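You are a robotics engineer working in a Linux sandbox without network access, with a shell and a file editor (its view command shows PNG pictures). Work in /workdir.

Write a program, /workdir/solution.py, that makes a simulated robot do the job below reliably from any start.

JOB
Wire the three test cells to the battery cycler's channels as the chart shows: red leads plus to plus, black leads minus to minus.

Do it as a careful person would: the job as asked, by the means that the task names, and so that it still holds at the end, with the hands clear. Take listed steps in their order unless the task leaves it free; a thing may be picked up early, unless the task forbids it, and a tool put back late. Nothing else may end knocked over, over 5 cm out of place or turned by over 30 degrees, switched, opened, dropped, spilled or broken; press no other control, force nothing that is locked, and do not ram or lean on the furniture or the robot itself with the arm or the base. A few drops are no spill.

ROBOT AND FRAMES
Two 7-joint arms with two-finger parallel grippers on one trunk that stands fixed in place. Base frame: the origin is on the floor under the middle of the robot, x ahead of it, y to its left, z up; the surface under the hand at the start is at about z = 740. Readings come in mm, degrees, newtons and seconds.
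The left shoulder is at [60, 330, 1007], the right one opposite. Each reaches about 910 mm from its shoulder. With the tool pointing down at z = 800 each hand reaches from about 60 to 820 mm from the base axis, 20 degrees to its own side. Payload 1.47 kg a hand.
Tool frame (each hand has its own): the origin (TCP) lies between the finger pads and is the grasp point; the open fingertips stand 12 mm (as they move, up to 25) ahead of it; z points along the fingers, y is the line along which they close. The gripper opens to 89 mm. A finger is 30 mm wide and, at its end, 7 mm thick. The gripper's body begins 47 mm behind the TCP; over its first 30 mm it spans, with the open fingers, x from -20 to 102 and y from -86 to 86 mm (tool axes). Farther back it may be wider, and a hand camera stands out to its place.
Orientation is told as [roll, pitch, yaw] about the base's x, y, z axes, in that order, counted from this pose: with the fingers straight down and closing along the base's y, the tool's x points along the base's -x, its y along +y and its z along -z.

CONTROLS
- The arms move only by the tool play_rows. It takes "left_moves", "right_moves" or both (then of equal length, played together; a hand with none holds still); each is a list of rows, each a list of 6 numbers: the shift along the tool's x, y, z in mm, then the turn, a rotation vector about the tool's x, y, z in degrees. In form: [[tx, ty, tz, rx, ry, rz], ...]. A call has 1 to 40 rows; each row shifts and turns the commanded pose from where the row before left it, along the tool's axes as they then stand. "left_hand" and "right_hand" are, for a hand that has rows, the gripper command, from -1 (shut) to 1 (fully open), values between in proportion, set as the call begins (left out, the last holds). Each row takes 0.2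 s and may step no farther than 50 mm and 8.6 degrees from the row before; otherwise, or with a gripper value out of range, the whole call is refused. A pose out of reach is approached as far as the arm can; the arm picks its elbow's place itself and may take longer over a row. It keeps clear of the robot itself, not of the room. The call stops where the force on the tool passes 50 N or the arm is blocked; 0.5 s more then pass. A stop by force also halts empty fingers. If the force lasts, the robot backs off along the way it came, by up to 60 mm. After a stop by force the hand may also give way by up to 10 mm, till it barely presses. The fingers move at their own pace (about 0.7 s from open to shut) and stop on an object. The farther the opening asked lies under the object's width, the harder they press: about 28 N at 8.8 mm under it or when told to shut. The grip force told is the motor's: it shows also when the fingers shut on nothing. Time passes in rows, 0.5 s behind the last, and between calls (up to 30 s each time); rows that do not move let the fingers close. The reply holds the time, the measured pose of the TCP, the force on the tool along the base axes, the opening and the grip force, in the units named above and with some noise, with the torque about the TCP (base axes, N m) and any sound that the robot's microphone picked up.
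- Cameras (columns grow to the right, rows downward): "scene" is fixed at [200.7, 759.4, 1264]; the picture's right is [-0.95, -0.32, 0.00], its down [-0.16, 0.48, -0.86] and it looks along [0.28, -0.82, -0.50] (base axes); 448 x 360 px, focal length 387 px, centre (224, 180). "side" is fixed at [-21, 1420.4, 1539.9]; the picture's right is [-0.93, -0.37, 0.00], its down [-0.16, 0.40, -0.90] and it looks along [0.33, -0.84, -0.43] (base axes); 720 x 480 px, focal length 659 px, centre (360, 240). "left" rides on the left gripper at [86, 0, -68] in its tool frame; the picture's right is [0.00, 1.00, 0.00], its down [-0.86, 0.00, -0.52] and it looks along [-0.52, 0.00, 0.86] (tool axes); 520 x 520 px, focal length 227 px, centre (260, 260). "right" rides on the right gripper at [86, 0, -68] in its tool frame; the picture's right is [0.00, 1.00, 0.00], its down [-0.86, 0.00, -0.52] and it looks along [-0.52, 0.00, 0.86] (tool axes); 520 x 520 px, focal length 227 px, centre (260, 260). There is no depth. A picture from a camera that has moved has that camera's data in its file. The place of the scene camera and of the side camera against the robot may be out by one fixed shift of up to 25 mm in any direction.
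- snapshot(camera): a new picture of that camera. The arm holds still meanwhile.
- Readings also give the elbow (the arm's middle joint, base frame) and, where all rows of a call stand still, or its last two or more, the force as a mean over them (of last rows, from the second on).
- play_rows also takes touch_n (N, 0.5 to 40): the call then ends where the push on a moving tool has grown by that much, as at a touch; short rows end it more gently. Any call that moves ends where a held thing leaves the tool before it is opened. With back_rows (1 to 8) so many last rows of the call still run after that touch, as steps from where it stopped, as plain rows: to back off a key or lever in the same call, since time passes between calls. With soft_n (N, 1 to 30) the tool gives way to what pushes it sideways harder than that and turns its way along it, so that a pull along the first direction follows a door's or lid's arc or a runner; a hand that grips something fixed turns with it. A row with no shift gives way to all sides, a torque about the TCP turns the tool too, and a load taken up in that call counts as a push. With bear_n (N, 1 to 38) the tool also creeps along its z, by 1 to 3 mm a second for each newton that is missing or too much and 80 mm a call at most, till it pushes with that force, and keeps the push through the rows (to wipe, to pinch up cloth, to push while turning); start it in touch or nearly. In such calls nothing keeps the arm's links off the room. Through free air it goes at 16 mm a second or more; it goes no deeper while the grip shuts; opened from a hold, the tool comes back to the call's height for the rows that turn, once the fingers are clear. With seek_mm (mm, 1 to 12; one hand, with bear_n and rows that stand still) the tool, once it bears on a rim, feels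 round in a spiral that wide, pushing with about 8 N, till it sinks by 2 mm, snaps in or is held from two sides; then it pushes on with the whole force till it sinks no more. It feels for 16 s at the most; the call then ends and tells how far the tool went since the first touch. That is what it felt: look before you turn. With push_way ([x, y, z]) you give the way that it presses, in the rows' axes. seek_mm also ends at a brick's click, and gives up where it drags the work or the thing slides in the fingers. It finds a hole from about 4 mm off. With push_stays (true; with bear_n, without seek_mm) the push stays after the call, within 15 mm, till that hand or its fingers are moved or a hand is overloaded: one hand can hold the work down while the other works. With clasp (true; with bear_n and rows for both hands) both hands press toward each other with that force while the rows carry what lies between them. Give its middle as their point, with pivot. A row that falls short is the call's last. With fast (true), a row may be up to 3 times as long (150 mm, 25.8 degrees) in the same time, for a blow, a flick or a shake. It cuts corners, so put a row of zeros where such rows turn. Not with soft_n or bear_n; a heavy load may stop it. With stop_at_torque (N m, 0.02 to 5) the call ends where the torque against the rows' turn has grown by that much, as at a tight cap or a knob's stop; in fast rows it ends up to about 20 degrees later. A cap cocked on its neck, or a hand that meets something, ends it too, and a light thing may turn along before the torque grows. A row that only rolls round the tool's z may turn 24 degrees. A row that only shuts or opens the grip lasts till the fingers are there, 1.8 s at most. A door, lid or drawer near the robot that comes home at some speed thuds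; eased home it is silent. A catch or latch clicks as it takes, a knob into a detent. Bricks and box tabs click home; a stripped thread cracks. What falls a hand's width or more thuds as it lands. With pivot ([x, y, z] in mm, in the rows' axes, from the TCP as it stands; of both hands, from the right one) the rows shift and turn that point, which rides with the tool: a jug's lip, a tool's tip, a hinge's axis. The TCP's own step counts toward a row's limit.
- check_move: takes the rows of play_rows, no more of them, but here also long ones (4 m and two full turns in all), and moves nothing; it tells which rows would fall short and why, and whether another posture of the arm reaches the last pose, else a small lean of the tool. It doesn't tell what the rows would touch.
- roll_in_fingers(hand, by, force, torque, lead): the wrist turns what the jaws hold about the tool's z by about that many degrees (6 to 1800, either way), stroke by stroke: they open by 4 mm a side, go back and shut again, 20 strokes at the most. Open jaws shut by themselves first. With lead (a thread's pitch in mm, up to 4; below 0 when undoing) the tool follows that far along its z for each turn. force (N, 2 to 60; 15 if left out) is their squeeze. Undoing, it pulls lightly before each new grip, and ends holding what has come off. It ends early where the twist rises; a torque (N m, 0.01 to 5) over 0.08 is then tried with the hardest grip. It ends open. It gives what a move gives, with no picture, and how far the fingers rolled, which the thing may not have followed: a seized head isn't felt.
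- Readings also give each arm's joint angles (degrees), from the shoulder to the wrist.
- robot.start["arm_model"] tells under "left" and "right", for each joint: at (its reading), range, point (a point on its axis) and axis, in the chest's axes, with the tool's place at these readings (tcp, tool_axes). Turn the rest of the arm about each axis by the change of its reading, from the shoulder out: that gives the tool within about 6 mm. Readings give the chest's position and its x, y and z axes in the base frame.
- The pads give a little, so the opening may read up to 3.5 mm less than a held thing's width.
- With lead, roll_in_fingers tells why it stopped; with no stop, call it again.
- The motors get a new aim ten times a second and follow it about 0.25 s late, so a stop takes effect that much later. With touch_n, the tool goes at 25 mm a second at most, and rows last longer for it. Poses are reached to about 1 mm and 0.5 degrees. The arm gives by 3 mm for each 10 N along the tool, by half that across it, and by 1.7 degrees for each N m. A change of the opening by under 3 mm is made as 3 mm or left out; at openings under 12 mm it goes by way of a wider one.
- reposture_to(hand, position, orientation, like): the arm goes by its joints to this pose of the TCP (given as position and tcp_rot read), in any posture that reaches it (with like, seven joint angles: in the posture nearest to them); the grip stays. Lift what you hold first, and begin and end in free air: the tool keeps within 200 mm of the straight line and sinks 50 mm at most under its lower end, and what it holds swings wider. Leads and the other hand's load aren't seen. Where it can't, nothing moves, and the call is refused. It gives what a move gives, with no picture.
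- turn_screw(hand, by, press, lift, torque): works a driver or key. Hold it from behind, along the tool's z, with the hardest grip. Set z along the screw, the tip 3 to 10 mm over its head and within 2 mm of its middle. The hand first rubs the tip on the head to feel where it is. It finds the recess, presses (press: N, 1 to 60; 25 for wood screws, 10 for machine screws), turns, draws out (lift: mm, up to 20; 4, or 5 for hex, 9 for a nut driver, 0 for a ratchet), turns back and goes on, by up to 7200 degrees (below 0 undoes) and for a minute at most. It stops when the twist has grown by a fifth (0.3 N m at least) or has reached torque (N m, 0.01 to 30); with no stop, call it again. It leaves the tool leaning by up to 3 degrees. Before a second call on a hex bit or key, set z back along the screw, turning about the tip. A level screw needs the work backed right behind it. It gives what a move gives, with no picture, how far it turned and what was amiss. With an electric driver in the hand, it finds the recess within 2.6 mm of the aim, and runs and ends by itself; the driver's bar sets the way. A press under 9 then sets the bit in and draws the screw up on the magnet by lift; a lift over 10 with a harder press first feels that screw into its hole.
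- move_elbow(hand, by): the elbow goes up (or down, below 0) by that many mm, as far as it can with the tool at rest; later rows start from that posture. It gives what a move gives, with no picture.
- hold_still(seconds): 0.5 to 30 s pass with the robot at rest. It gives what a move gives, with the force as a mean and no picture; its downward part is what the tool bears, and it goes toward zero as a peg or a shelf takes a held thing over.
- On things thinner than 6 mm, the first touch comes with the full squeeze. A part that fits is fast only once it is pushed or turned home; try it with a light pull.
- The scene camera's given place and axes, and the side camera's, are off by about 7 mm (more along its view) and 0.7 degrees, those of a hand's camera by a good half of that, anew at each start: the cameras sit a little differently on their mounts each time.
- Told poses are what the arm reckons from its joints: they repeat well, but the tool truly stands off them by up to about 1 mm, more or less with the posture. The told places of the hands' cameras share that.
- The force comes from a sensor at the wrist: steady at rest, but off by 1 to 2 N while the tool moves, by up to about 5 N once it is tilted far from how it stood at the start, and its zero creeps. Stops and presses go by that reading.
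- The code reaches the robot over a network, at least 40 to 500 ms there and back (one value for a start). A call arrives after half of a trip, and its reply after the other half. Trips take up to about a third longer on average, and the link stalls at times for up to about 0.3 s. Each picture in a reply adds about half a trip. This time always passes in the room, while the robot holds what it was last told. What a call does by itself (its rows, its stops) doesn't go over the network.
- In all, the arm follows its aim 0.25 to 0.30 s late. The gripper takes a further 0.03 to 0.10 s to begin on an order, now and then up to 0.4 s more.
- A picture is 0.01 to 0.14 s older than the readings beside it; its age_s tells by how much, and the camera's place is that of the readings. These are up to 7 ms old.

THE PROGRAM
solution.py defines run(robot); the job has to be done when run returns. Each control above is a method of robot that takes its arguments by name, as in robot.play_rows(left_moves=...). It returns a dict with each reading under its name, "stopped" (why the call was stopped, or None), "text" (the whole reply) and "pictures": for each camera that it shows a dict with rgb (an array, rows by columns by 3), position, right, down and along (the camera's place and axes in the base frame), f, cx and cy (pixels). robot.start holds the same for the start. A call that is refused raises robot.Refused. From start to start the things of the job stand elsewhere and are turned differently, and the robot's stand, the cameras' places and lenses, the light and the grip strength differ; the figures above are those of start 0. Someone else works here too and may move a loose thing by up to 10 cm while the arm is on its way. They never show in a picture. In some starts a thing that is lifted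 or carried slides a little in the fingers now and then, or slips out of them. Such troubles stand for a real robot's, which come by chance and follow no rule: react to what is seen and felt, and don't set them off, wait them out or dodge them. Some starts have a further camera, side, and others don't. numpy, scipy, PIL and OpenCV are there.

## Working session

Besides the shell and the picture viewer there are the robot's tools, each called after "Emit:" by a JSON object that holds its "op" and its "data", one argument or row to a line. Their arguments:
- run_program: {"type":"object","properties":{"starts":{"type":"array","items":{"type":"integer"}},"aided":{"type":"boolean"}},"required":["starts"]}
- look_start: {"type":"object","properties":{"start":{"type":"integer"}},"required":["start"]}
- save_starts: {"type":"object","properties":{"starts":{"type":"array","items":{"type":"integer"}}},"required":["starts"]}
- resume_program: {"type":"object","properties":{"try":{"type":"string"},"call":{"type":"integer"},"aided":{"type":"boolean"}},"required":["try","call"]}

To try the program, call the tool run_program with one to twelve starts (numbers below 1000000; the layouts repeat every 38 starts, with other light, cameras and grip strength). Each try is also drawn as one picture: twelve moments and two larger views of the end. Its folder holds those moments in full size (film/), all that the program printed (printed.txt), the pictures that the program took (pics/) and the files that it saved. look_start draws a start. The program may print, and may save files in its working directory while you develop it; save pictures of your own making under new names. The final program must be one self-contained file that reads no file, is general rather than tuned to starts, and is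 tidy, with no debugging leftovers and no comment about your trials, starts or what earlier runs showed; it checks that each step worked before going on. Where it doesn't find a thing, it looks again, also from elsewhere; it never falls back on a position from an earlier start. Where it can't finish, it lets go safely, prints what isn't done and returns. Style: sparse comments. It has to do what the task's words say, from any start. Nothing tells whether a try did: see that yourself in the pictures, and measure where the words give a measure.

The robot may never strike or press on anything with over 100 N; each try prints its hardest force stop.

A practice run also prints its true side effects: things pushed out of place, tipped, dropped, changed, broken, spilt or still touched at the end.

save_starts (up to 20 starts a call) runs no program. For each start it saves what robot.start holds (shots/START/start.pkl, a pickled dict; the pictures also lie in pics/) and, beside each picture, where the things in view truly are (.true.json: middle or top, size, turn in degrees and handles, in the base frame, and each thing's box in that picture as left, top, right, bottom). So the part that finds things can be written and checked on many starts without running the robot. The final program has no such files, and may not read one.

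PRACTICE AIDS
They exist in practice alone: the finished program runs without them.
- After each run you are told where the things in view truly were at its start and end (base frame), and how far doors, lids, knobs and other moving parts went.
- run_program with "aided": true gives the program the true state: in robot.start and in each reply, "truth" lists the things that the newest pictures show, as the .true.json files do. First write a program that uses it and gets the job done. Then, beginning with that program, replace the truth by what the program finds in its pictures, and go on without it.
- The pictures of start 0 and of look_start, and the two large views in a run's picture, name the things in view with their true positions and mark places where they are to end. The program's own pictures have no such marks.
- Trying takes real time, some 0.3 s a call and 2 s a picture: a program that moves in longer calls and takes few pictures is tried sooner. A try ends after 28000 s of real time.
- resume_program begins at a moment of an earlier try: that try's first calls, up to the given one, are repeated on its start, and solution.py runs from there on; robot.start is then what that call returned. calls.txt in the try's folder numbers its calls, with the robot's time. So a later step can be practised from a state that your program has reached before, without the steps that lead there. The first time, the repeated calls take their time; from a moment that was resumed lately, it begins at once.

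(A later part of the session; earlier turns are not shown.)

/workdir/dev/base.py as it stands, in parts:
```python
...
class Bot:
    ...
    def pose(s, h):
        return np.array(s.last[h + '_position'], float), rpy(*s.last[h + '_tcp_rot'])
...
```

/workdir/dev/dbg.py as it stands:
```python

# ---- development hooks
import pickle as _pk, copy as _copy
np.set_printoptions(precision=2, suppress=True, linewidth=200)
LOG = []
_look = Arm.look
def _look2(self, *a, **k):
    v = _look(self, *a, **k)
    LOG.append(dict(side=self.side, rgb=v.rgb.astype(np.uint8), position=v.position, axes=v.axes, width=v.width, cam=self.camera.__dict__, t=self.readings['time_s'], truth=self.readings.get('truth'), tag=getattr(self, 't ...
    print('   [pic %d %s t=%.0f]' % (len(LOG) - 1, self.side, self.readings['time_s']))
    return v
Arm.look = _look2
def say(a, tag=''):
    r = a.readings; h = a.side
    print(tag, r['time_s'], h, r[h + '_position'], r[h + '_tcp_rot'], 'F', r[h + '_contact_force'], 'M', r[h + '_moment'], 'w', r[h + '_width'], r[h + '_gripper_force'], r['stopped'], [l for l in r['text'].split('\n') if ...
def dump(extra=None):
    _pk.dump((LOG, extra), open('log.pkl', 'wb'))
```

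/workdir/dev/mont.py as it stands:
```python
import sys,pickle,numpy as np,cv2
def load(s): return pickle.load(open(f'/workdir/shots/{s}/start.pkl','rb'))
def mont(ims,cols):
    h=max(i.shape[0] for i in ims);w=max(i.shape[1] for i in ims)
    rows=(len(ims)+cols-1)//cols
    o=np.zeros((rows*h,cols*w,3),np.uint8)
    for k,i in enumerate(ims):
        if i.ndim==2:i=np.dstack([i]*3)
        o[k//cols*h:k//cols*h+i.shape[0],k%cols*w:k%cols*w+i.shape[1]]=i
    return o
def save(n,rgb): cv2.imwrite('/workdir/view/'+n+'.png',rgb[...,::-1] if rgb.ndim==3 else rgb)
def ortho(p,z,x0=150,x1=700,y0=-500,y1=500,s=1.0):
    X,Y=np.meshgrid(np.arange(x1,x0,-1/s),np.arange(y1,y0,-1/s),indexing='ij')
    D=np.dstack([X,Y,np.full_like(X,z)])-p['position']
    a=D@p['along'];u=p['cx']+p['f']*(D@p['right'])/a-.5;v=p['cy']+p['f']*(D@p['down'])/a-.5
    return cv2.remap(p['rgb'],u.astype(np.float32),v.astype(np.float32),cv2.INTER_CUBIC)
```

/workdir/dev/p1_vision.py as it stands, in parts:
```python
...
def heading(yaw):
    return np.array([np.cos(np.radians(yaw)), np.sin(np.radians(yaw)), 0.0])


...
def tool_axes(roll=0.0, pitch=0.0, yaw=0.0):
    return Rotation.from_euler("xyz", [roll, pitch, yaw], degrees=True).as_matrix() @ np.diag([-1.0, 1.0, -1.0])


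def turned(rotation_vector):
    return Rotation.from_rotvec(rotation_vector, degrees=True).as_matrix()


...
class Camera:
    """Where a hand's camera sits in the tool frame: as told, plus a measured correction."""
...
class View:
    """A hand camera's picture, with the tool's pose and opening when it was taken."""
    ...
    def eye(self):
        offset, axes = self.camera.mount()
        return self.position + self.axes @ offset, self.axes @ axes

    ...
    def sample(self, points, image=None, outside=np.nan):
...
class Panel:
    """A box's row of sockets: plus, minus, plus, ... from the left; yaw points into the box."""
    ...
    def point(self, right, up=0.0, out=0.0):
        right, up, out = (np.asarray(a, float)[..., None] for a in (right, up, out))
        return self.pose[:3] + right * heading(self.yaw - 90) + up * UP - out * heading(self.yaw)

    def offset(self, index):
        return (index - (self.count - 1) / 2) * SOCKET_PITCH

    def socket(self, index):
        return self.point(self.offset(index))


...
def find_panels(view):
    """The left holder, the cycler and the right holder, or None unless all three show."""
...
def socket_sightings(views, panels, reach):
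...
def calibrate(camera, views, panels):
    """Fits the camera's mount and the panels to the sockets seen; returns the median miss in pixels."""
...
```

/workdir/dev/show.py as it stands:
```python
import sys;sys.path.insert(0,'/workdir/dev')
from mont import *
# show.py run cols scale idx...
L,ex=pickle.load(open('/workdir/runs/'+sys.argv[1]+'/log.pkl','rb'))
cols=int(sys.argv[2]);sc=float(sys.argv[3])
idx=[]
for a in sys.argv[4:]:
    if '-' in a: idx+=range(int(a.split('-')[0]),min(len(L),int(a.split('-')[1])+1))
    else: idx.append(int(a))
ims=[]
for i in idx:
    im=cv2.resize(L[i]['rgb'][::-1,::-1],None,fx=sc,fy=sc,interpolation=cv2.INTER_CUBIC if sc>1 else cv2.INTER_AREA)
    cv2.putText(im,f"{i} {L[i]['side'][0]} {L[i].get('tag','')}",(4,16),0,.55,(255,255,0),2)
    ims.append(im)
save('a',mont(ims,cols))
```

Emit:
{"op": "resume_program", "data": {
  "try": "004_start0",
  "call": 52,
  "aided": true
}}

```text
start 0: the program ran to its end; ended at 140 s after 61 calls; force stops 0; side effects: none; picture: runs/005_start0/film.png
truly, at the start (base frame, mm): red test lead middle [278.0, 346.0, 743.0]; red banana plug middle [424.0, 319.0, 746.0], turned -111.0 degrees; red banana plug middle [405.0, 270.0, 746.0], turned -111.0 degrees; black test lead middle [343.0, 180.0, 743.0]; black banana plug middle [483.0, 229.0, 746.0], turned -81.0 degrees; black banana plug middle [492.0, 177.0, 746.0], turned -81.0 degrees; red test lead middle [338.0, 53.0, 743.0]; red banana plug middle [476.0, 109.0, 746.0], turned -78.0 degrees; red banana plug middle [487.0, 58.0, 746.0], turned -78.0 degrees; black test lead middle [365.0, -38.0, 743.0]; black banana plug middle [513.0, -20.0, 746.0], turned -93.0 degrees; black banana plug middle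 [510.0, -72.0, 746.0], turned -93.0 degrees; red test lead middle [341.0, -258.0, 743.0]; red banana plug middle [455.0, -164.0, 746.0], turned -61.0 degrees; red banana plug middle [481.0, -209.0, 746.0], turned -61.0 degrees; black test lead middle [375.0, -362.0, 743.0]
truly, at the end (base frame, mm): red test lead middle [278.0, 346.0, 743.0]; red banana plug middle [424.0, 319.0, 746.0], turned -111.0 degrees; red banana plug middle [405.0, 270.0, 746.0], turned -111.0 degrees; black test lead middle [389.0, 224.0, 753.0]; black banana plug middle [558.0, 245.0, 790.0], turned -86.0 degrees; black banana plug middle [498.0, 174.0, 747.0], turned -77.0 degrees; red test lead middle [338.0, 53.0, 743.0]; red banana plug middle [476.0, 109.0, 746.0], turned -78.0 degrees; red banana plug middle [487.0, 58.0, 746.0], turned -78.0 degrees; black test lead middle [365.0, -38.0, 743.0]; black banana plug middle [513.0, -20.0, 746.0], turned -93.0 degrees; black banana plug middle [510.0, -72.0, 746.0], turned -93.0 degrees; red test lead middle [341.0, -258.0, 743.0]; red banana plug middle [455.0, -164.0, 746.0], turned -61.0 degrees; red banana plug middle [481.0, -209.0, 746.0], turned -61.0 degrees; black test lead middle [375.0, -362.0, 743.0]
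2.5 lat 0.0 up -0.4  106.4 left [543.5, 243.8, 809.4] [0.1, 0.5, 3.7] F [-7.4, 1.8, 0.5] M [0.06, 0.04, 0.08] w 12.7 27.2 None []
21 tip depth 12.9 lat -0.0 up -0.4  107.8 left [543.9, 243.8, 809.4] [0.1, 0.5, 3.7] F [-9.5, 1.8, 3.0] M [0.09, 0.0, 0.09] w 12.7 27.8 None []
22 tip depth 13.6 lat -0.2 up -0.3  109.2 left [544.7, 243.7, 809.5] [0.2, 0.6, 3.8] F [-12.3, 2.8, 4.4] M [0.12, 0.01, 0.13] w 12.7 27.9 None []
23 tip depth 13.9 lat -0.2 up -0.3  110.5 left [545.0, 243.7, 809.5] [0.3, 0.6, 3.8] F [-13.4, 2.9, 4.6] M [0.13, 0.01, 0.14] w 12.7 27.5 None []
   [pic 4 left t=112]
24 tip depth 14.3 lat -0.2 up -0.4  113.5 left [545.4, 243.7, 809.4] [0.3, 0.7, 3.8] F [-15.3, 3.0, 5.6] M [0.1, -0.01, 0.13] w 12.7 28.2 None []
25 tip depth 14.5 lat -0.2 up -0.4  114.8 left [545.6, 243.7, 809.4] [0.3, 0.7, 3.8] F [-16.0, 3.0, 5.7] M [0.1, 0.0, 0.14] w 12.7 27.5 None []
26 tip depth 18.3 lat -0.2 up -0.4  116.2 left [549.3, 244.0, 809.4] [0.2, 0.5, 3.7] F [-9.1, 1.9, 2.3] M [0.09, 0.04, 0.09] w 12.7 27.9 None ['heard: snap']
27 tip depth 18.4 lat -0.2 up -0.3  117.5 left [549.4, 244.0, 809.5] [0.2, 0.6, 3.7] F [-9.2, 1.6, 1.1] M [0.08, 0.09, 0.08] w 12.7 28.0 None []
28 tip depth 18.5 lat -0.2 up -0.3  118.9 left [549.5, 244.0, 809.5] [0.3, 0.6, 3.8] F [-13.4, 3.0, 4.7] M [0.11, 0.02, 0.13] w 12.7 27.6 None []
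29 tip depth 18.5 lat -0.3 up -0.3  120.3 left [549.6, 243.9, 809.5] [0.3, 0.7, 3.7] F [-16.0, 3.2, 5.9] M [0.11, 0.03, 0.14] w 12.7 27.4 None []
   [pic 5 left t=122]
30 tip depth 18.5 lat -0.3 up -0.3  123.2 left [549.6, 243.9, 809.5] [0.3, 0.7, 3.7] F [-18.1, 3.0, 6.8] M [0.13, 0.05, 0.15] w 12.7 27.7 None []
31 tip depth 18.6 lat -0.3 up -0.3  124.6 left [549.7, 243.9, 809.5] [0.3, 0.8, 3.7] F [-20.3, 3.1, 7.9] M [0.13, 0.04, 0.15] w 12.7 27.9 None []
32 tip depth 18.7 lat -0.3 up -0.4  126.0 left [549.8, 243.9, 809.4] [0.4, 1.0, 3.7] F [-22.9, 3.9, 8.8] M [0.16, 0.12, 0.17] w 12.7 27.8 None []
33 tip depth 19.1 lat -0.2 up -0.4  127.3 left [550.1, 244.0, 809.4] [0.4, 1.2, 3.7] F [-24.0, 3.5, 7.7] M [0.15, 0.14, 0.18] w 12.7 27.9 None []
   [pic 6 left t=128]
 130.9 left [550.2, 243.9, 809.5] [0.5, 1.2, 3.8] F [-0.4, -0.4, -0.3] M [0.04, -0.08, 0.0] w 21.6 0.0 None []
   [pic 7 left t=132]
 134.2 left [558.7, 244.7, 849.1] [0.3, 0.2, 3.8] F [-0.2, -0.1, -0.3] M [0.01, -0.05, 0.0] w 21.6 0.0 None []
   [pic 8 left t=135]
 137.7 left [518.8, 245.9, 879.3] [0.3, 0.1, 3.8] F [-0.1, -0.1, -0.1] M [0.01, -0.02, 0.0] w 88.4 0.1 None []
   [pic 9 left t=139]
```

```bash
cd /workdir; head -30 runs/005_start0/printed.txt | cut -c1-200; python3 dev/show.py 005_start0 3 1 0 1 3 6 8 9; ls runs/005_start0/pics
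```

```text
 71.6 left [526.0, 241.9, 809.6] [0.0, 0.1, 3.6] F [-0.1, -0.2, -0.4] M [0.02, -0.02, 0.0] w 12.7 27.6 None []
   [pic 0 left t=73]
0 tip depth -4.3 lat 0.2 up -0.4  74.5 left [526.8, 242.9, 809.4] [0.0, 0.1, 3.6] F [0.2, 0.1, -0.7] M [-0.03, 0.02, 0.0] w 12.7 28.0 None []
1 tip depth -3.2 lat -0.6 up -0.4  75.9 left [527.9, 242.1, 809.4] [0.0, 0.1, 3.6] F [-0.2, 0.3, -0.4] M [-0.05, -0.03, 0.0] w 12.7 27.9 None []
2 tip depth -1.9 lat -0.3 up -0.3  77.2 left [529.2, 242.5, 809.5] [0.0, 0.1, 3.6] F [-0.1, -0.4, -0.1] M [0.05, -0.02, -0.01] w 12.7 28.2 None []
3 tip depth -1.1 lat -0.2 up -0.3  78.6 left [530.0, 242.7, 809.5] [0.0, 0.1, 3.6] F [-0.1, -0.4, -0.3] M [0.06, -0.01, -0.01] w 12.7 27.8 None []
4 tip depth -0.3 lat 0.5 up -0.2  80.0 left [530.7, 243.4, 809.6] [0.0, 0.1, 3.6] F [0.0, -0.4, -0.1] M [0.05, 0.0, 0.0] w 12.7 28.0 None []
5 tip depth 1.0 lat -0.4 up -0.4  81.3 left [532.1, 242.6, 809.4] [0.0, 0.1, 3.6] F [-0.1, -0.2, -0.2] M [0.03, -0.02, -0.01] w 12.7 28.3 None []
   [pic 1 left t=82]
6 tip depth 2.1 lat -0.3 up -0.3  84.3 left [533.2, 242.8, 809.5] [0.0, 0.1, 3.6] F [-0.1, -0.2, 0.0] M [0.02, -0.01, -0.01] w 12.7 27.5 None []
7 tip depth 2.4 lat 0.1 up -0.0  85.6 left [533.5, 243.2, 809.8] [0.0, 0.3, 3.6] F [-1.7, -0.3, -1.7] M [0.0, 0.08, -0.01] w 12.7 27.8 None []
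8 tip depth 4.1 lat -0.0 up -0.3  87.0 left [535.2, 243.2, 809.5] [0.1, 0.1, 3.7] F [0.3, 1.2, -1.5] M [0.06, 0.02, 0.04] w 12.7 28.2 None []
9 tip depth 4.7 lat -0.1 up -0.5  88.3 left [535.8, 243.2, 809.3] [0.1, 0.2, 3.7] F [-2.3, 1.4, -0.4] M [0.08, 0.03, 0.06] w 12.7 28.1 None []
10 tip depth 4.9 lat -0.1 up -0.4  89.7 left [536.0, 243.2, 809.4] [0.1, 0.3, 3.7] F [-2.5, 1.5, -1.3] M [0.08, 0.07, 0.07] w 12.7 27.7 None []
11 tip depth 5.6 lat -0.0 up -0.5  91.1 left [536.7, 243.3, 809.3] [0.1, 0.4, 3.7] F [-3.7, 1.4, -1.1] M [0.07, 0.03, 0.07] w 12.7 27.6 None []
   [pic 2 left t=92]
12 tip depth 6.1 lat -0.1 up -0.7  94.0 left [537.2, 243.3, 809.1] [0.1, 0.3, 3.7] F [-5.0, 1.8, 0.5] M [0.07, -0.02, 0.08] w 12.7 28.1 None []
13 tip depth 6.8 lat -0.0 up -0.2  95.4 left [537.9, 243.4, 809.6] [0.1, 0.5, 3.7] F [-6.3, 1.6, 0.0] M [0.06, 0.04, 0.08] w 12.7 27.9 None []
14 tip depth 9.0 lat 0.0 up -0.3  96.7 left [540.1, 243.6, 809.5] [0.1, 0.2, 3.7] F [-3.0, 1.5, 0.0] M [0.06, 0.04, 0.06] w 12.7 27.8 None []
15 tip depth 10.2 lat -0.0 up -0.4  98.1 left [541.3, 243.6, 809.4] [0.1, 0.4, 3.7] F [-3.3, 1.6, -1.5] M [0.07, 0.08, 0.06] w 12.7 27.6 None []
16 tip depth 11.6 lat -0.0 up -0.5  99.4 left [542.7, 243.7, 809.3] [0.1, 0.2, 3.8] F [-3.7, 1.7, -0.1] M [0.1, 0.02, 0.07] w 12.7 27.4 None []
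17 tip depth 11.6 lat -0.0 up -0.5  100.8 left [542.7, 243.7, 809.3] [0.1, 0.2, 3.8] F [-3.7, 1.7, -0.1] M [0.1, 0.02, 0.07] w 12.7 28.4 None []
   [pic 3 left t=102]
18 tip depth 11.9 lat -0.1 up -0.3  103.7 left [543.0, 243.7, 809.5] [0.1, 0.4, 3.8] F [-5.1, 1.8, -0.8] M [0.08, 0.06, 0.08] w 12.7 28.1 None []
19 tip depth 12.4 lat 0.0 up -0.5  105.1 left [543.4, 243.8, 809.3] [0.1, 0.4, 3.7] F [-7.3, 2.1, 1.8] M [0.07, 0.0, 0.09] w 12.7 27.5 None []
20 tip depth 12.5 lat 0.0 up -0.4  106.4 left [543.5, 243.8, 809.4] [0.1, 0.5, 3.7] F [-7.4, 1.8, 0.5] M [0.06, 0.04, 0.08] w 12.7 27.2 None []
21 tip depth 12.9 lat -0.0 up -0.4  107.8 left [543.9, 243.8, 809.4] [0.1, 0.5, 3.7] F [-9.5, 1.8, 3.0] M [0.09, 0.0, 0.09] w 12.7 27.8 None []
22 tip depth 13.6 lat -0.2 up -0.3  109.2 left [544.7, 243.7, 809.5] [0.2, 0.6, 3.8] F [-12.3, 2.8, 4.4] M [0.12, 0.01, 0.13] w 12.7 27.9 None []
23 tip depth 13.9 lat -0.2 up -0.3  110.5 left [545.0, 243.7, 809.5] [0.3, 0.6, 3.8] F [-13.4, 2.9, 4.6] M [0.13, 0.01, 0.14] w 12.7 27.5 None []
   [pic 4 left t=112]
069_left.json
069_left.png
079_left.json
079_left.png
089_left.json
089_left.png
098_left.json
098_left.png
108_left.json
108_left.png
117_left.json
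117_left.png
124_left.json
124_left.png
128_left.json
128_left.png
131_left.json
131_left.png
135_left.json
135_left.png
136_scene.json
136_scene.png
137_side.json
137_side.png
```

View /workdir/view/a.png

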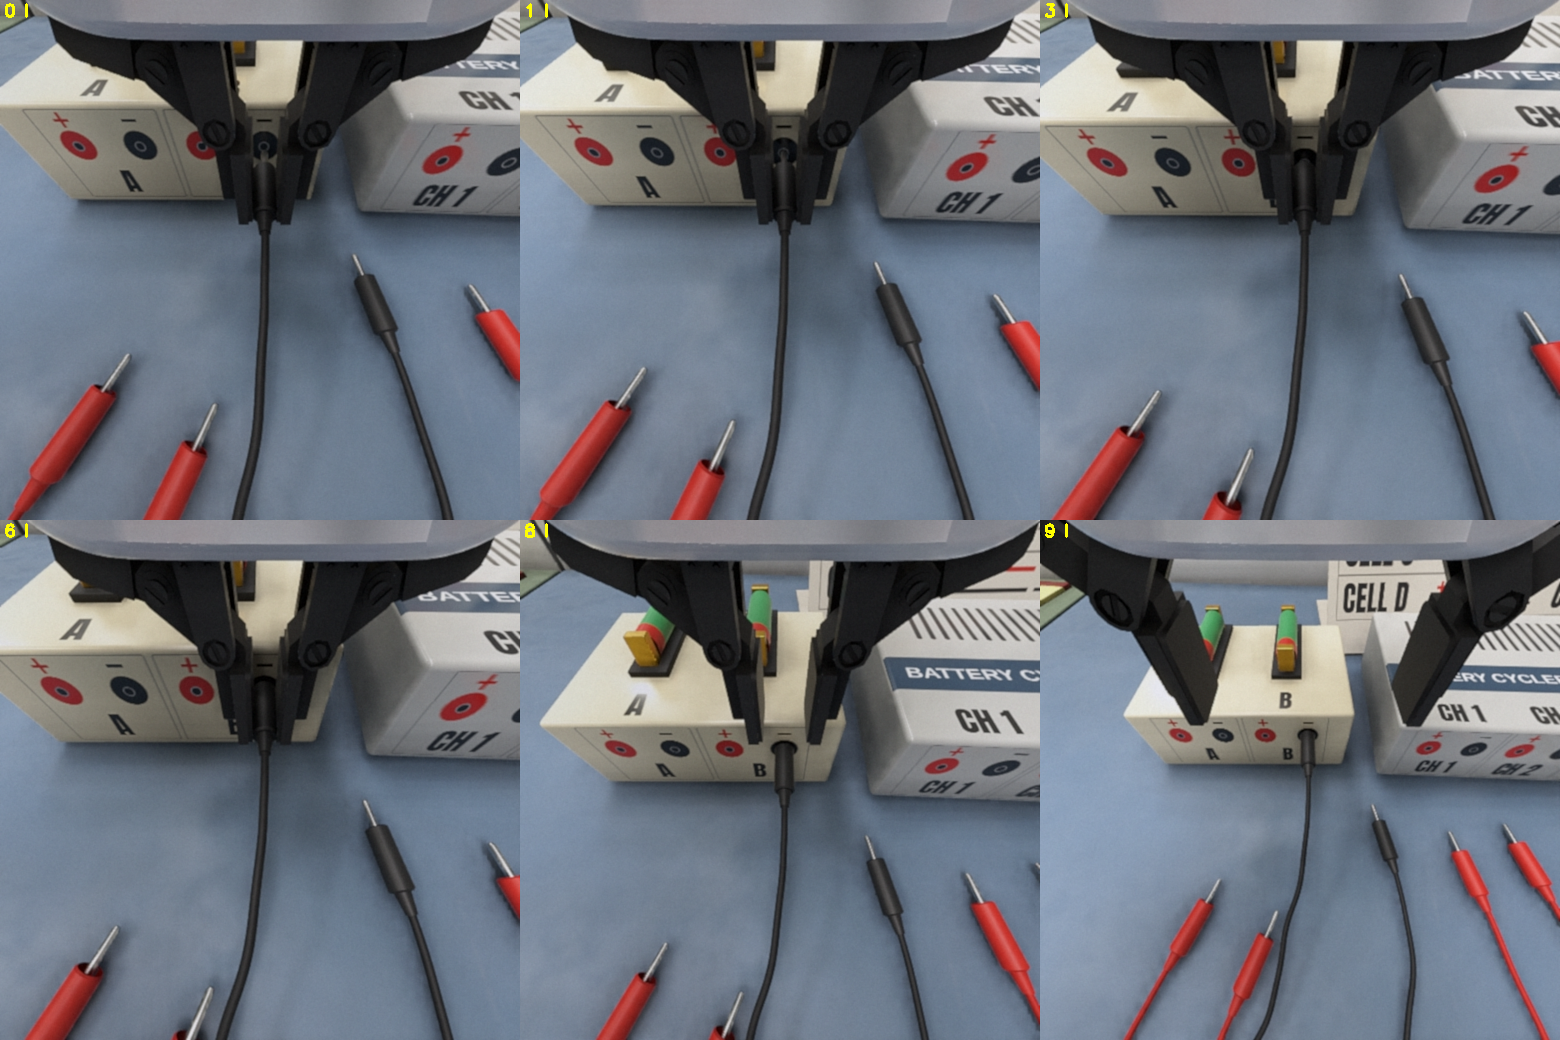

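View /workdir/runs/005_start0/film.png

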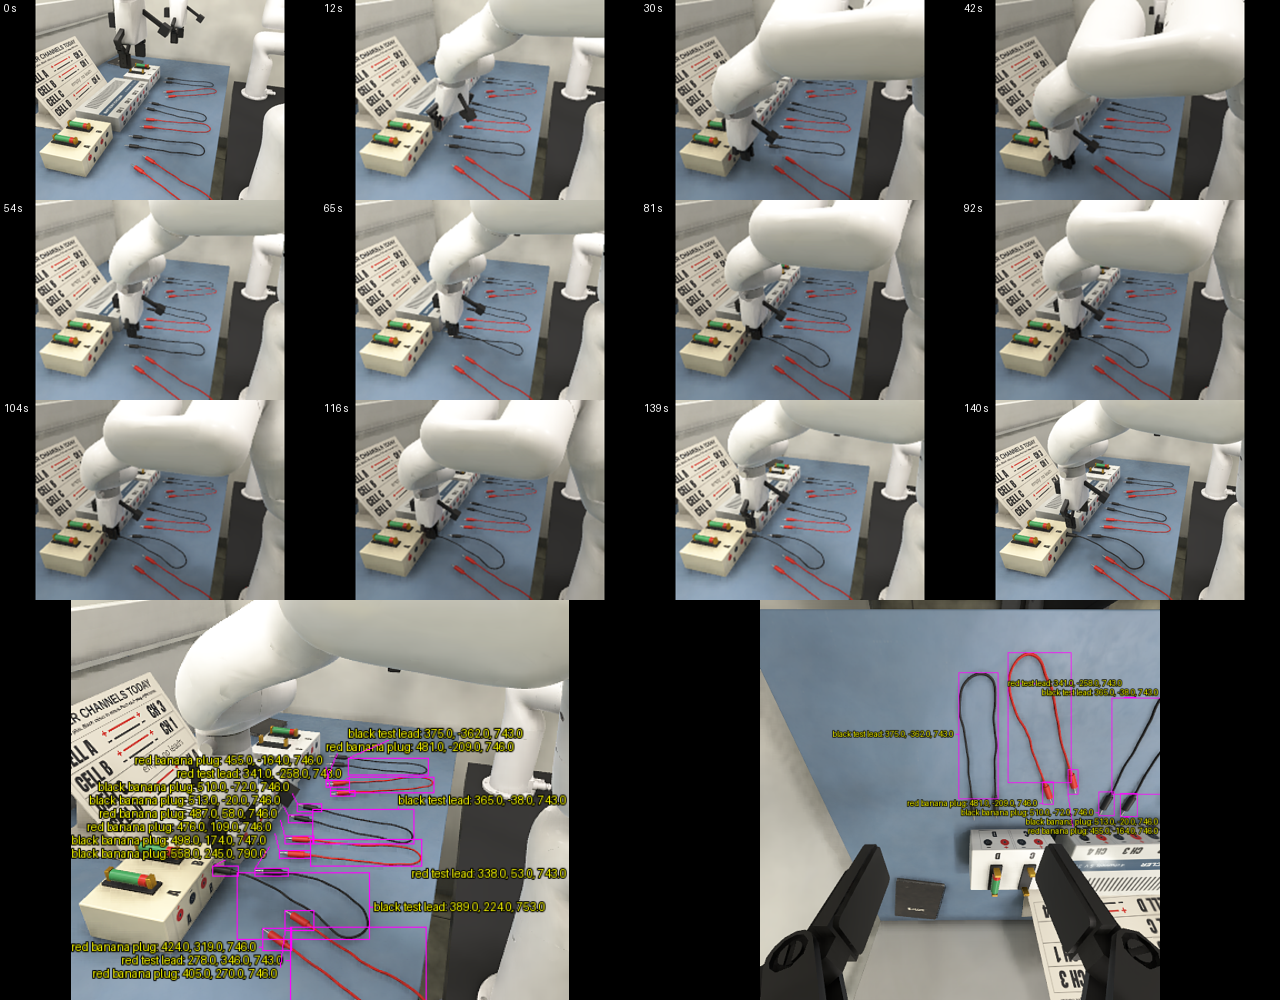

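```bash
cd /workdir; cat > dev/p3_motion.py <<'E'


# ---------------------------------------------------------------- arms

class Trouble(Exception):
    """A step didn't work."""


class Arm:
    """One arm. Rows add to the commanded pose, so that pose is kept as `aim`."""

    def __init__(self, robot, side, readings):
        self.robot, self.side, self.readings = robot, side, readings
        self.sign = 1 if side == "left" else -1
        self.camera = None
        self.aim, self.aim_axes = self.position, self.axes

    def read(self, name):
        return np.array(self.readings[f"{self.side}_{name}"], float)

    @property
    def position(self):
        return self.read("position")

    @property
    def axes(self):
        return tool_axes(*self.read("tcp_rot"))

    @property
    def width(self):
        return float(self.read("width"))

    def move(self, position, axes=None, step=35.0, width=None, pause=0, **options):
        """Goes straight to a pose; returns why it stopped early, or None."""
        position = np.array(position, float)
        axes = self.aim_axes if axes is None else axes
        start, start_axes = self.aim, self.aim_axes
        way = position - start
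        turn = Rotation.from_matrix(start_axes.T @ axes).as_rotvec(degrees=True)
        count = min(int(max(np.linalg.norm(way) / step, np.linalg.norm(turn) / 6.0)) + 1, 40 - pause)
        rows = [np.r_[(start_axes @ turned(turn * i / count)).T @ way, turn] / count for i in range(count)]
        options[f"{self.side}_moves"] = [row.tolist() for row in rows] + [[0.0] * 6] * pause
        if width is not None:
            options[f"{self.side}_hand"] = float(np.clip(width / 44.5 - 1, -1, 1))
        self.readings.update(self.robot.play_rows(**options))
        self.aim, self.aim_axes = position, axes
        if self.readings["stopped"]:
            share = np.clip((self.position - start) @ way / max(way @ way, 1e-6), 0, 1)
            self.aim, self.aim_axes = start + share * way, start_axes @ turned(turn * share)
        return self.readings["stopped"]

    def grip(self, width):
        self.move(self.aim, width=width)

    def rest(self):
        self.readings.update(self.robot.hold_still(seconds=0.5))
        return self.read("contact_force")

    def look(self):
        self.rest()
        picture = self.robot.snapshot(camera=self.side)["pictures"][self.side]
        self.camera = self.camera or Camera(picture, self.position, self.axes)
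        return View(picture["rgb"], self.camera, self.position, self.axes, self.width)
E
cat > dev/e2.py <<'E'
def run(robot):
    rd = dict(robot.start); rd.update(robot.hold_still(seconds=0.5))
    a = Arm(robot, 'left', rd)
    P = Panel(4, [566.12, 302.46, 790.12, 3.89])
    def rep(tag):
        tip = a.position + a.axes @ [-39, 0, 19.7]
        d = tip - P.socket(3)
        print(tag, 'depth %.1f right %.1f up %.1f' % (d @ heading(P.yaw), d @ heading(P.yaw - 90), d[2]), 'aimerr', a.position - a.aim, 'F', a.read('contact_force'), 'M', a.read('moment'), (rd['stopped'] or '')[:18], 'snap' in rd['text'])
    for r, u, pit, yw in [(0,0,0,0),(1,0,0,0),(2,0,0,0),(3,0,0,0),(4,0,0,0),(-1,0,0,0),(-2,0,0,0),(-3,0,0,0),(0,1,0,0),(0,2,0,0),(0,3,0,0),(0,4,0,0),(0,-1,0,0),(0,-2,0,0),(0,-3,0,0),(0,0,0,4),(0,0,0,8),(0,0,-4,0),(0,0,4,0)]:
        ax = tool_axes(0, pit, P.yaw + yw)
        off = ax @ [-39, 0, 19.7]
        a.move(P.point(P.offset(3) + r, u, 6) - off, ax, step=5); rep(f'{r} {u} {pit} {yw} pre')
        a.move(P.point(P.offset(3) + r, u, -12) - off, ax, step=1.5, touch_n=8); rep('      push')
        if (r, u) in ((4, 0), (0, 4), (0, -3)): a.look()
        a.move(P.point(P.offset(3) + r, u, 6) - off, ax, step=3)
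    a.look()
    dump()
E
cat dev/p1_vision.py dev/p3_motion.py dev/dbg.py dev/e2.py > solution.py
```

```text
(no output)
```

Emit:
{"op": "resume_program", "data": {
  "try": "004_start0",
  "call": 52,
  "aided": true
}}

```text
start 0: the program ran to its end; ended at 183 s after 66 calls; force stops 0; side effects: cy black lead0 a is still touched; picture: runs/006_start0/film.png
truly, at the start (base frame, mm): red test lead middle [278.0, 346.0, 743.0]; red banana plug middle [424.0, 319.0, 746.0], turned -111.0 degrees; red banana plug middle [405.0, 270.0, 746.0], turned -111.0 degrees; black test lead middle [343.0, 180.0, 743.0]; black banana plug middle [483.0, 229.0, 746.0], turned -81.0 degrees; black banana plug middle [492.0, 177.0, 746.0], turned -81.0 degrees; red test lead middle [338.0, 53.0, 743.0]; red banana plug middle [476.0, 109.0, 746.0], turned -78.0 degrees; red banana plug middle [487.0, 58.0, 746.0], turned -78.0 degrees; black test lead middle [365.0, -38.0, 743.0]; black banana plug middle [513.0, -20.0, 746.0], turned -93.0 degrees; black banana plug middle [510.0, -72.0, 746.0], turned -93.0 degrees; red test lead middle [341.0, -258.0, 743.0]; red banana plug middle [455.0, -164.0, 746.0], turned -61.0 degrees; red banana plug middle [481.0, -209.0, 746.0], turned -61.0 degrees; black test lead middle [375.0, -362.0, 743.0]
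truly, at the end (base frame, mm): red test lead middle [278.0, 346.0, 743.0]; red banana plug middle [424.0, 319.0, 746.0], turned -111.0 degrees; red banana plug middle [405.0, 270.0, 746.0], turned -111.0 degrees; black test lead middle [379.0, 235.0, 756.0]; black banana plug middle [534.0, 243.0, 792.0], turned -86.0 degrees; black banana plug middle [504.0, 171.0, 747.0], turned -96.0 degrees; red test lead middle [338.0, 53.0, 743.0]; red banana plug middle [476.0, 109.0, 746.0], turned -78.0 degrees; red banana plug middle [487.0, 58.0, 746.0], turned -78.0 degrees; black test lead middle [365.0, -38.0, 743.0]; black banana plug middle [513.0, -20.0, 746.0], turned -93.0 degrees; black banana plug middle [510.0, -72.0, 746.0], turned -93.0 degrees; red test lead middle [341.0, -258.0, 743.0]; red banana plug middle [455.0, -164.0, 746.0], turned -61.0 degrees; red banana plug middle [481.0, -209.0, 746.0], turned -61.0 degrees; black test lead middle [375.0, -362.0, 743.0]
depth -7.2 right 0.3 up 2.2 aimerr [-1.19 -0.34  0.18] F [-0.1 -0.3  0.1] M [ 0.04 -0.03 -0.01]  False
      push depth 9.5 right -0.0 up -0.3 aimerr [-2.35 -0.16 -1.92] F [-3.3 -0.2 -3.5] M [0.04 0.12 0.01]  False
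0 3 0 0 pre depth -6.9 right 0.4 up 3.0 aimerr [-0.89 -0.44 -0.02] F [-0.3 -0.1 -0.5] M [ 0.02 -0.05  0.  ]  False
      push depth 8.2 right 0.1 up 0.2 aimerr [ 0.01 -0.21 -2.42] F [ 2.6 -0.6 -5.7] M [0.11 0.04 0.  ] stopped in row 13  False
0 4 0 0 pre depth -7.8 right 0.5 up 4.0 aimerr [-1.79 -0.64 -0.12] F [-0.2 -0.4  0.1] M [ 0.05 -0.04  0.  ]  False
      push depth 6.1 right -0.1 up 0.8 aimerr [-0.01  0.13 -2.82] F [ 0.3 -1.  -3.1] M [ 0.03  0.07 -0.03] stopped in row 13  False
   [pic 1 left t=144]
0 -1 0 0 pre depth -5.6 right 0.5 up -1.3 aimerr [ 0.41 -0.34 -0.32] F [-0.6 -0.4 -0.2] M [ 0.05 -0.1   0.  ]  False
      push depth 0.1 right 0.6 up -2.2 aimerr [ 0.03 -0.47 -0.82] F [-0.8 -0.5  0.1] M [ 0.06 -0.04 -0.01] stopped in row 9 ( False
0 -2 0 0 pre depth -6.0 right 0.5 up -2.1 aimerr [ 0.01 -0.34 -0.12] F [-0.1  0.  -0.2] M [-0.01 -0.04  0.  ]  False
      push depth 0.1 right 1.2 up -3.1 aimerr [ 0.07 -1.06 -0.82] F [-0.5 -0.2 -0.7] M [ 0.03 -0.03  0.  ] stopped in row 9 ( False
0 -3 0 0 pre depth -6.0 right -0.1 up -3.5 aimerr [ 0.11  0.26 -0.22] F [-0.1 -0.5 -0.1] M [ 0.06 -0.03 -0.01]  False
      push depth 0.2 right 0.9 up -3.7 aimerr [ 0.05 -0.66 -0.52] F [-1.3 -0.6 -0.3] M [ 0.09 -0.01  0.  ] stopped in row 9 ( False
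   [pic 2 left t=160]
0 0 0 4 pre depth -5.6 right -0.0 up -0.0 aimerr [0.43 0.27 0.18] F [ 0.   0.  -0.1] M [-0.01 -0.01 -0.01]  False
      push depth 0.7 right 0.5 up 0.2 aimerr [ 0.02 -0.29  0.38] F [-0.6  0.3  0.3] M [ 0.02 -0.06  0.01] stopped in row 8 ( False
0 0 0 8 pre depth -5.9 right -0.3 up 0.4 aimerr [0.16 0.45 0.58] F [ 0.  -0.1 -0.3] M [ 0.   -0.01 -0.01]  False
      push depth 0.9 right 0.1 up 0.5 aimerr [ 0.   -0.03  0.78] F [-0.7 -0.3 -0.3] M [ 0.04 -0.11 -0.01] stopped in row 8 ( False
0 0 -4 0 pre depth -5.9 right 0.7 up 0.0 aimerr [ 0.19 -0.55  0.05] F [-0.5 -0.2 -0.3] M [ 0.02 -0.09 -0.01]  False
      push depth 0.3 right 0.2 up 0.2 aimerr [ 0.01 -0.09  0.35] F [-0.2 -0.4  0.4] M [0.06 0.   0.01] stopped in row 8 ( False
0 0 4 0 pre depth -6.2 right 0.7 up -0.8 aimerr [-0.06 -0.54 -0.69] F [ 0.  -0.4 -0.1] M [ 0.05 -0.03 -0.01]  False
      push depth 1.0 right 0.5 up -0.1 aimerr [ 0.03 -0.42  0.21] F [-0.7 -0.7  0.2] M [ 0.09 -0.1  -0.02] stopped in row 8 ( False
   [pic 3 left t=182]
```

```bash
cd /workdir; head -26 runs/006_start0/printed.txt
```

```text
0 0 0 0 pre depth -6.4 right 0.3 up 0.0 aimerr [-0.29 -0.14  0.18] F [-0.2  0.  -0.1] M [ 0.   -0.03  0.  ]  False
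      push depth 11.2 right -0.1 up -0.6 aimerr [-0.75  0.14 -0.42] F [-3.3  1.   0.1] M [0.05 0.03 0.04]  False
1 0 0 0 pre depth -6.5 right 1.7 up 0.3 aimerr [-0.46 -0.54  0.38] F [-0.1 -0.2 -0.5] M [ 0.02 -0.01  0.  ]  False
      push depth 10.9 right -0.1 up -0.5 aimerr [-1.02  0.94 -0.32] F [-3.3  2.2  0.8] M [0.09 0.   0.08]  False
2 0 0 0 pre depth -6.0 right 2.8 up 0.1 aimerr [ 0.07 -0.64  0.18] F [-0.3 -0.1 -0.4] M [ 0.01 -0.04 -0.01]  False
      push depth 2.0 right 0.6 up -0.8 aimerr [-0.07  1.1  -0.42] F [-2.   1.8  0.9] M [ 0.09 -0.09  0.07] stopped in row 10  False
3 0 0 0 pre depth -5.9 right 3.3 up 0.6 aimerr [ 0.11 -0.15  0.58] F [-0.2 -0.1 -0.5] M [ 0.01 -0.03 -0.01]  False
      push depth 0.3 right 3.8 up -0.6 aimerr [ 0.04 -0.58 -0.42] F [-1.1 -0.1 -0.3] M [-0.01 -0.03 -0.01] stopped in row 9 ( False
4 0 0 0 pre depth -6.0 right 5.1 up -0.0 aimerr [ 0.14 -0.85  0.18] F [ 0.1 -0.3  0.2] M [ 0.03  0.01 -0.01]  False
      push depth 0.3 right 5.5 up -1.3 aimerr [ 0.09 -1.29 -1.02] F [-1.4 -0.4 -0.2] M [ 0.04 -0.02 -0.01] stopped in row 9 ( False
   [pic 0 left t=99]
-1 0 0 0 pre depth -5.7 right -0.3 up 0.0 aimerr [ 0.48 -0.44  0.28] F [-0.1 -0.4 -0.2] M [ 0.06 -0.02 -0.01]  False
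      push depth 10.7 right -0.2 up -0.7 aimerr [-1.18 -0.76 -0.52] F [-3.3 -1.3 -1.2] M [-0.05  0.03 -0.05]  False
-2 0 0 0 pre depth -5.4 right -1.6 up -0.1 aimerr [ 0.65 -0.33 -0.12] F [-0.1 -0.2 -0.3] M [ 0.03 -0.02 -0.01]  False
      push depth 10.9 right -0.3 up -0.8 aimerr [-0.91 -1.56 -0.62] F [-3.4 -3.2  0.1] M [ 0.01 -0.06 -0.1 ]  False
-3 0 0 0 pre depth -5.7 right -3.6 up 0.6 aimerr [0.21 0.57 0.58] F [ 0.1  0.  -0.2] M [ 0.01  0.01 -0.01]  False
      push depth 3.5 right -0.4 up -0.5 aimerr [ 0.16 -2.37 -0.52] F [ 1.5 -3.4 -1.6] M [-0.03  0.03 -0.12] stopped in row 9 ( False
0 1 0 0 pre depth -7.3 right -0.2 up 1.1 aimerr [-1.29  0.16  0.08] F [-0.3 -0.4 -0.1] M [ 0.05 -0.05 -0.02]  False
      push depth 9.9 right -0.2 up -0.3 aimerr [-2.05  0.04 -1.12] F [-3.1 -0.6 -2.2] M [ 0.06  0.07 -0.01]  False
0 2 0 0 pre depth -7.2 right 0.3 up 2.2 aimerr [-1.19 -0.34  0.18] F [-0.1 -0.3  0.1] M [ 0.04 -0.03 -0.01]  False
      push depth 9.5 right -0.0 up -0.3 aimerr [-2.35 -0.16 -1.92] F [-3.3 -0.2 -3.5] M [0.04 0.12 0.01]  False
0 3 0 0 pre depth -6.9 right 0.4 up 3.0 aimerr [-0.89 -0.44 -0.02] F [-0.3 -0.1 -0.5] M [ 0.02 -0.05  0.  ]  False
      push depth 8.2 right 0.1 up 0.2 aimerr [ 0.01 -0.21 -2.42] F [ 2.6 -0.6 -5.7] M [0.11 0.04 0.  ] stopped in row 13  False
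0 4 0 0 pre depth -7.8 right 0.5 up 4.0 aimerr [-1.79 -0.64 -0.12] F [-0.2 -0.4  0.1] M [ 0.05 -0.04  0.  ]  False
      push depth 6.1 right -0.1 up 0.8 aimerr [-0.01  0.13 -2.82] F [ 0.3 -1.  -3.1] M [ 0.03  0.07 -0.03] stopped in row 13  False
   [pic 1 left t=144]
```

```bash
cd /workdir; python3 -c "
import sys;sys.path.insert(0,'dev')
from mont import *
ims=[]
for run,idx in [('004_start0',[8,9,10,11]),('005_start0',[0,1]),('006_start0',[0,1,2,3])]:
    L,_=pickle.load(open('runs/'+run+'/log.pkl','rb'))
    for i in idx:
        im=L[i]['rgb'][::-1,::-1][120:260,232:296]
        im=(255*(im/255.)**.6).astype(np.uint8)
        ims.append(cv2.resize(im,None,fx=5,fy=5,interpolation=cv2.INTER_CUBIC))
save('a',mont(ims,5))
"
```

```text
(no output)
```

View /workdir/view/a.png

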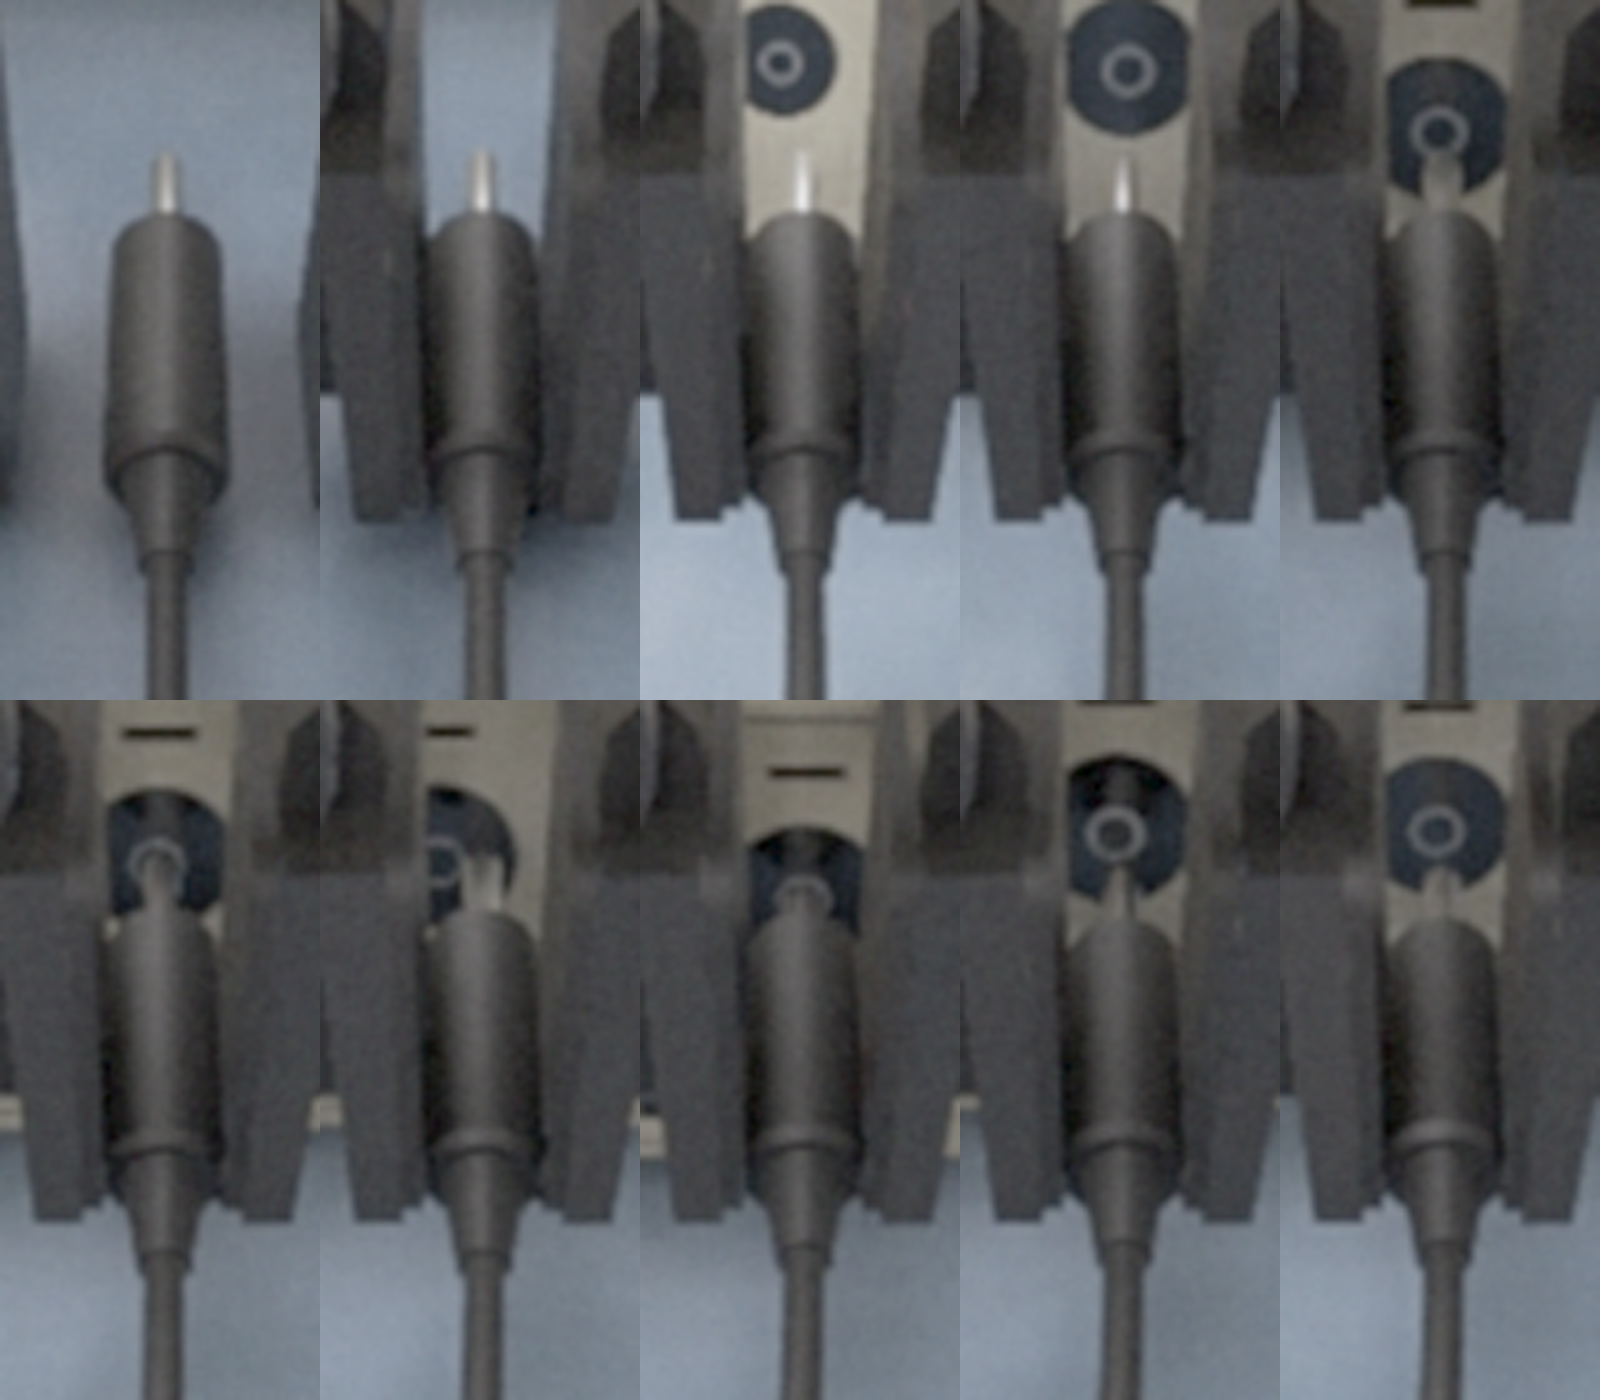

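```bash
cd /workdir; cat > dev/ld.py <<'E'
import sys;sys.path.insert(0,'/workdir/dev')
from mont import *
import importlib.util,time
def mod(*parts):
    src=''.join(open('/workdir/dev/'+p+'.py').read() for p in parts)
    g={};exec(compile(src,'sol','exec'),g);return g
np.set_printoptions(precision=2,suppress=True,linewidth=200)
def views(run,g):
    L,ex=pickle.load(open('/workdir/runs/'+run+'/log.pkl','rb'))
    out=[];cams={}
    for l in L:
        if l['side'] not in cams:
            c=g['Camera'].__new__(g['Camera']);c.__dict__.update(l['cam']);cams[l['side']]=c
        v=g['View'](l['rgb'],cams[l['side']],l['position'],l['axes'],l['width']);v.l=l
        out.append(v)
    return out,ex
E
python3 -c "
import sys;sys.path.insert(0,'dev')
from ld import *
g=mod('p1_vision');globals().update(g)
V,_=views('004_start0',g)
ims=[]
for i,c,yaw in [(8,(405,270),-21),(7,(405,270),-21),(6,(483,229),9),(6,(476,109),12)]:
    a,b=np.meshgrid(np.arange(-50,45,.125),np.arange(15,-15,-.125))
    im=np.nan_to_num(V[i].sample(np.array([*c,746.4])+a[...,None]*heading(yaw)+b[...,None]*heading(yaw+90))).astype(np.uint8)
    for x in range(-50,45,5): cv2.line(im,((x+50)*8,0),((x+50)*8,20 if x%10 else 40),(255,255,0),1); 
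    cv2.line(im,(400,0),(400,240),(0,255,0),1);cv2.line(im,(0,120),(760,120),(0,255,0),1)
    ims.append(im);print(V[i].eye()[0])
save('a',mont(ims,2))
"
```

```text
[387.97 214.66 830.14]
[387.45 216.31 854.08]
[387.93 216.22 893.58]
[387.93 216.22 893.58]
```

View /workdir/view/a.png

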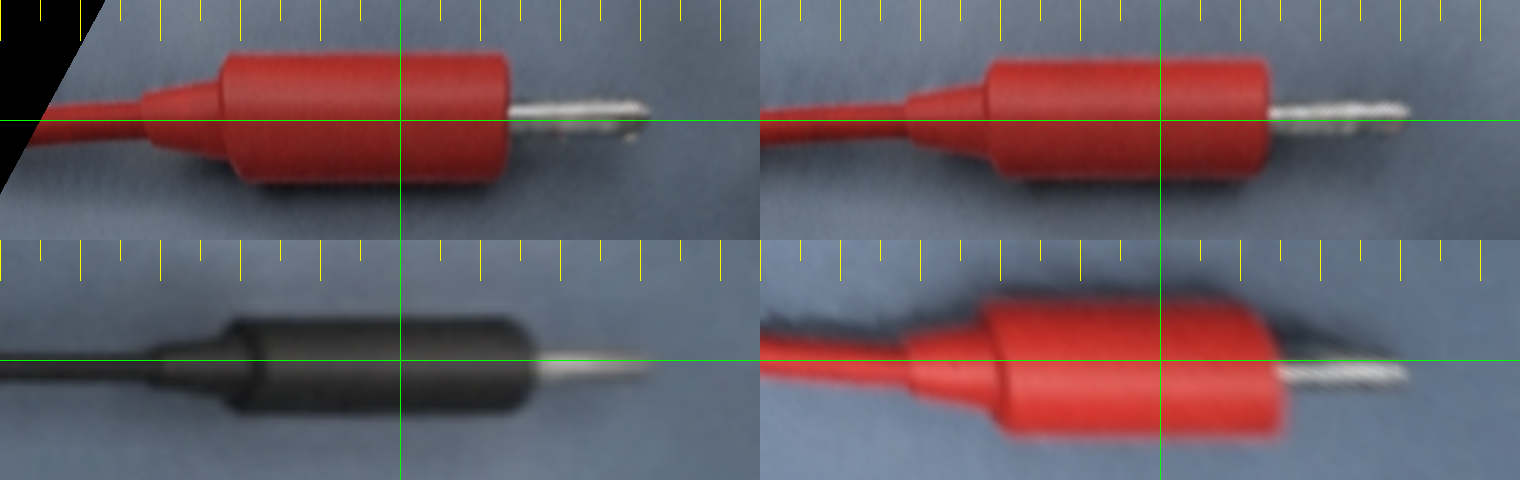

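```bash
cd /workdir; cat > dev/e3.py <<'E'
def run(robot):
    rd = dict(robot.start)
    L, R = Arm(robot, 'left', rd), Arm(robot, 'right', rd)
    out = {}
    P = None
    for a, o in ((L, R), (R, L)):
        o.move([380, o.sign * 400, 1020], tool_axes())
        a.tag = 'over'
        a.move([380, 0, 1040], tool_axes(0, -15, 0))
        v = a.look()
        P = find_panels(v)
        print([p.pose for p in P])
        V = [v]
        m = (P[0 if a.sign > 0 else 2].pose[:3] + P[1].pose[:3]) / 2
        a.tag = 'cal'
        for (dx, dy, dz), rpy in [((-110, 0, 90), (0, -30, 0)), ((-90, 60, 70), (0, -10, -25)), ((-90, -60, 70), (0, -10, 25)), ((-70, 0, 75), (20, 0, 0)), ((-70, 0, 75), (-20, 0, 0))]:
            a.move(m + [dx, dy, dz], tool_axes(*rpy)); V.append(a.look())
        print('CAL', calibrate(a.camera, V, P), a.camera.correction, [p.pose for p in P], len(sum([list(s[2]) for s in socket_sightings(V, P, 0)], [])))
        out[a.side] = [p.pose for p in P]
        c = P[1].pose
        a.tag = 'chart'
        a.move([c[0] + 20, c[1], 960], tool_axes(0, -50, 0)); a.look()
        a.tag = 'zone'
        for y in (0, 270):
            a.move([c[0] - 130, c[1] + a.sign * y, 930], tool_axes()); a.look()
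    dump(out)
E
cat dev/p1_vision.py dev/p3_motion.py dev/dbg.py dev/e3.py > solution.py
```

```text
(no output)
```

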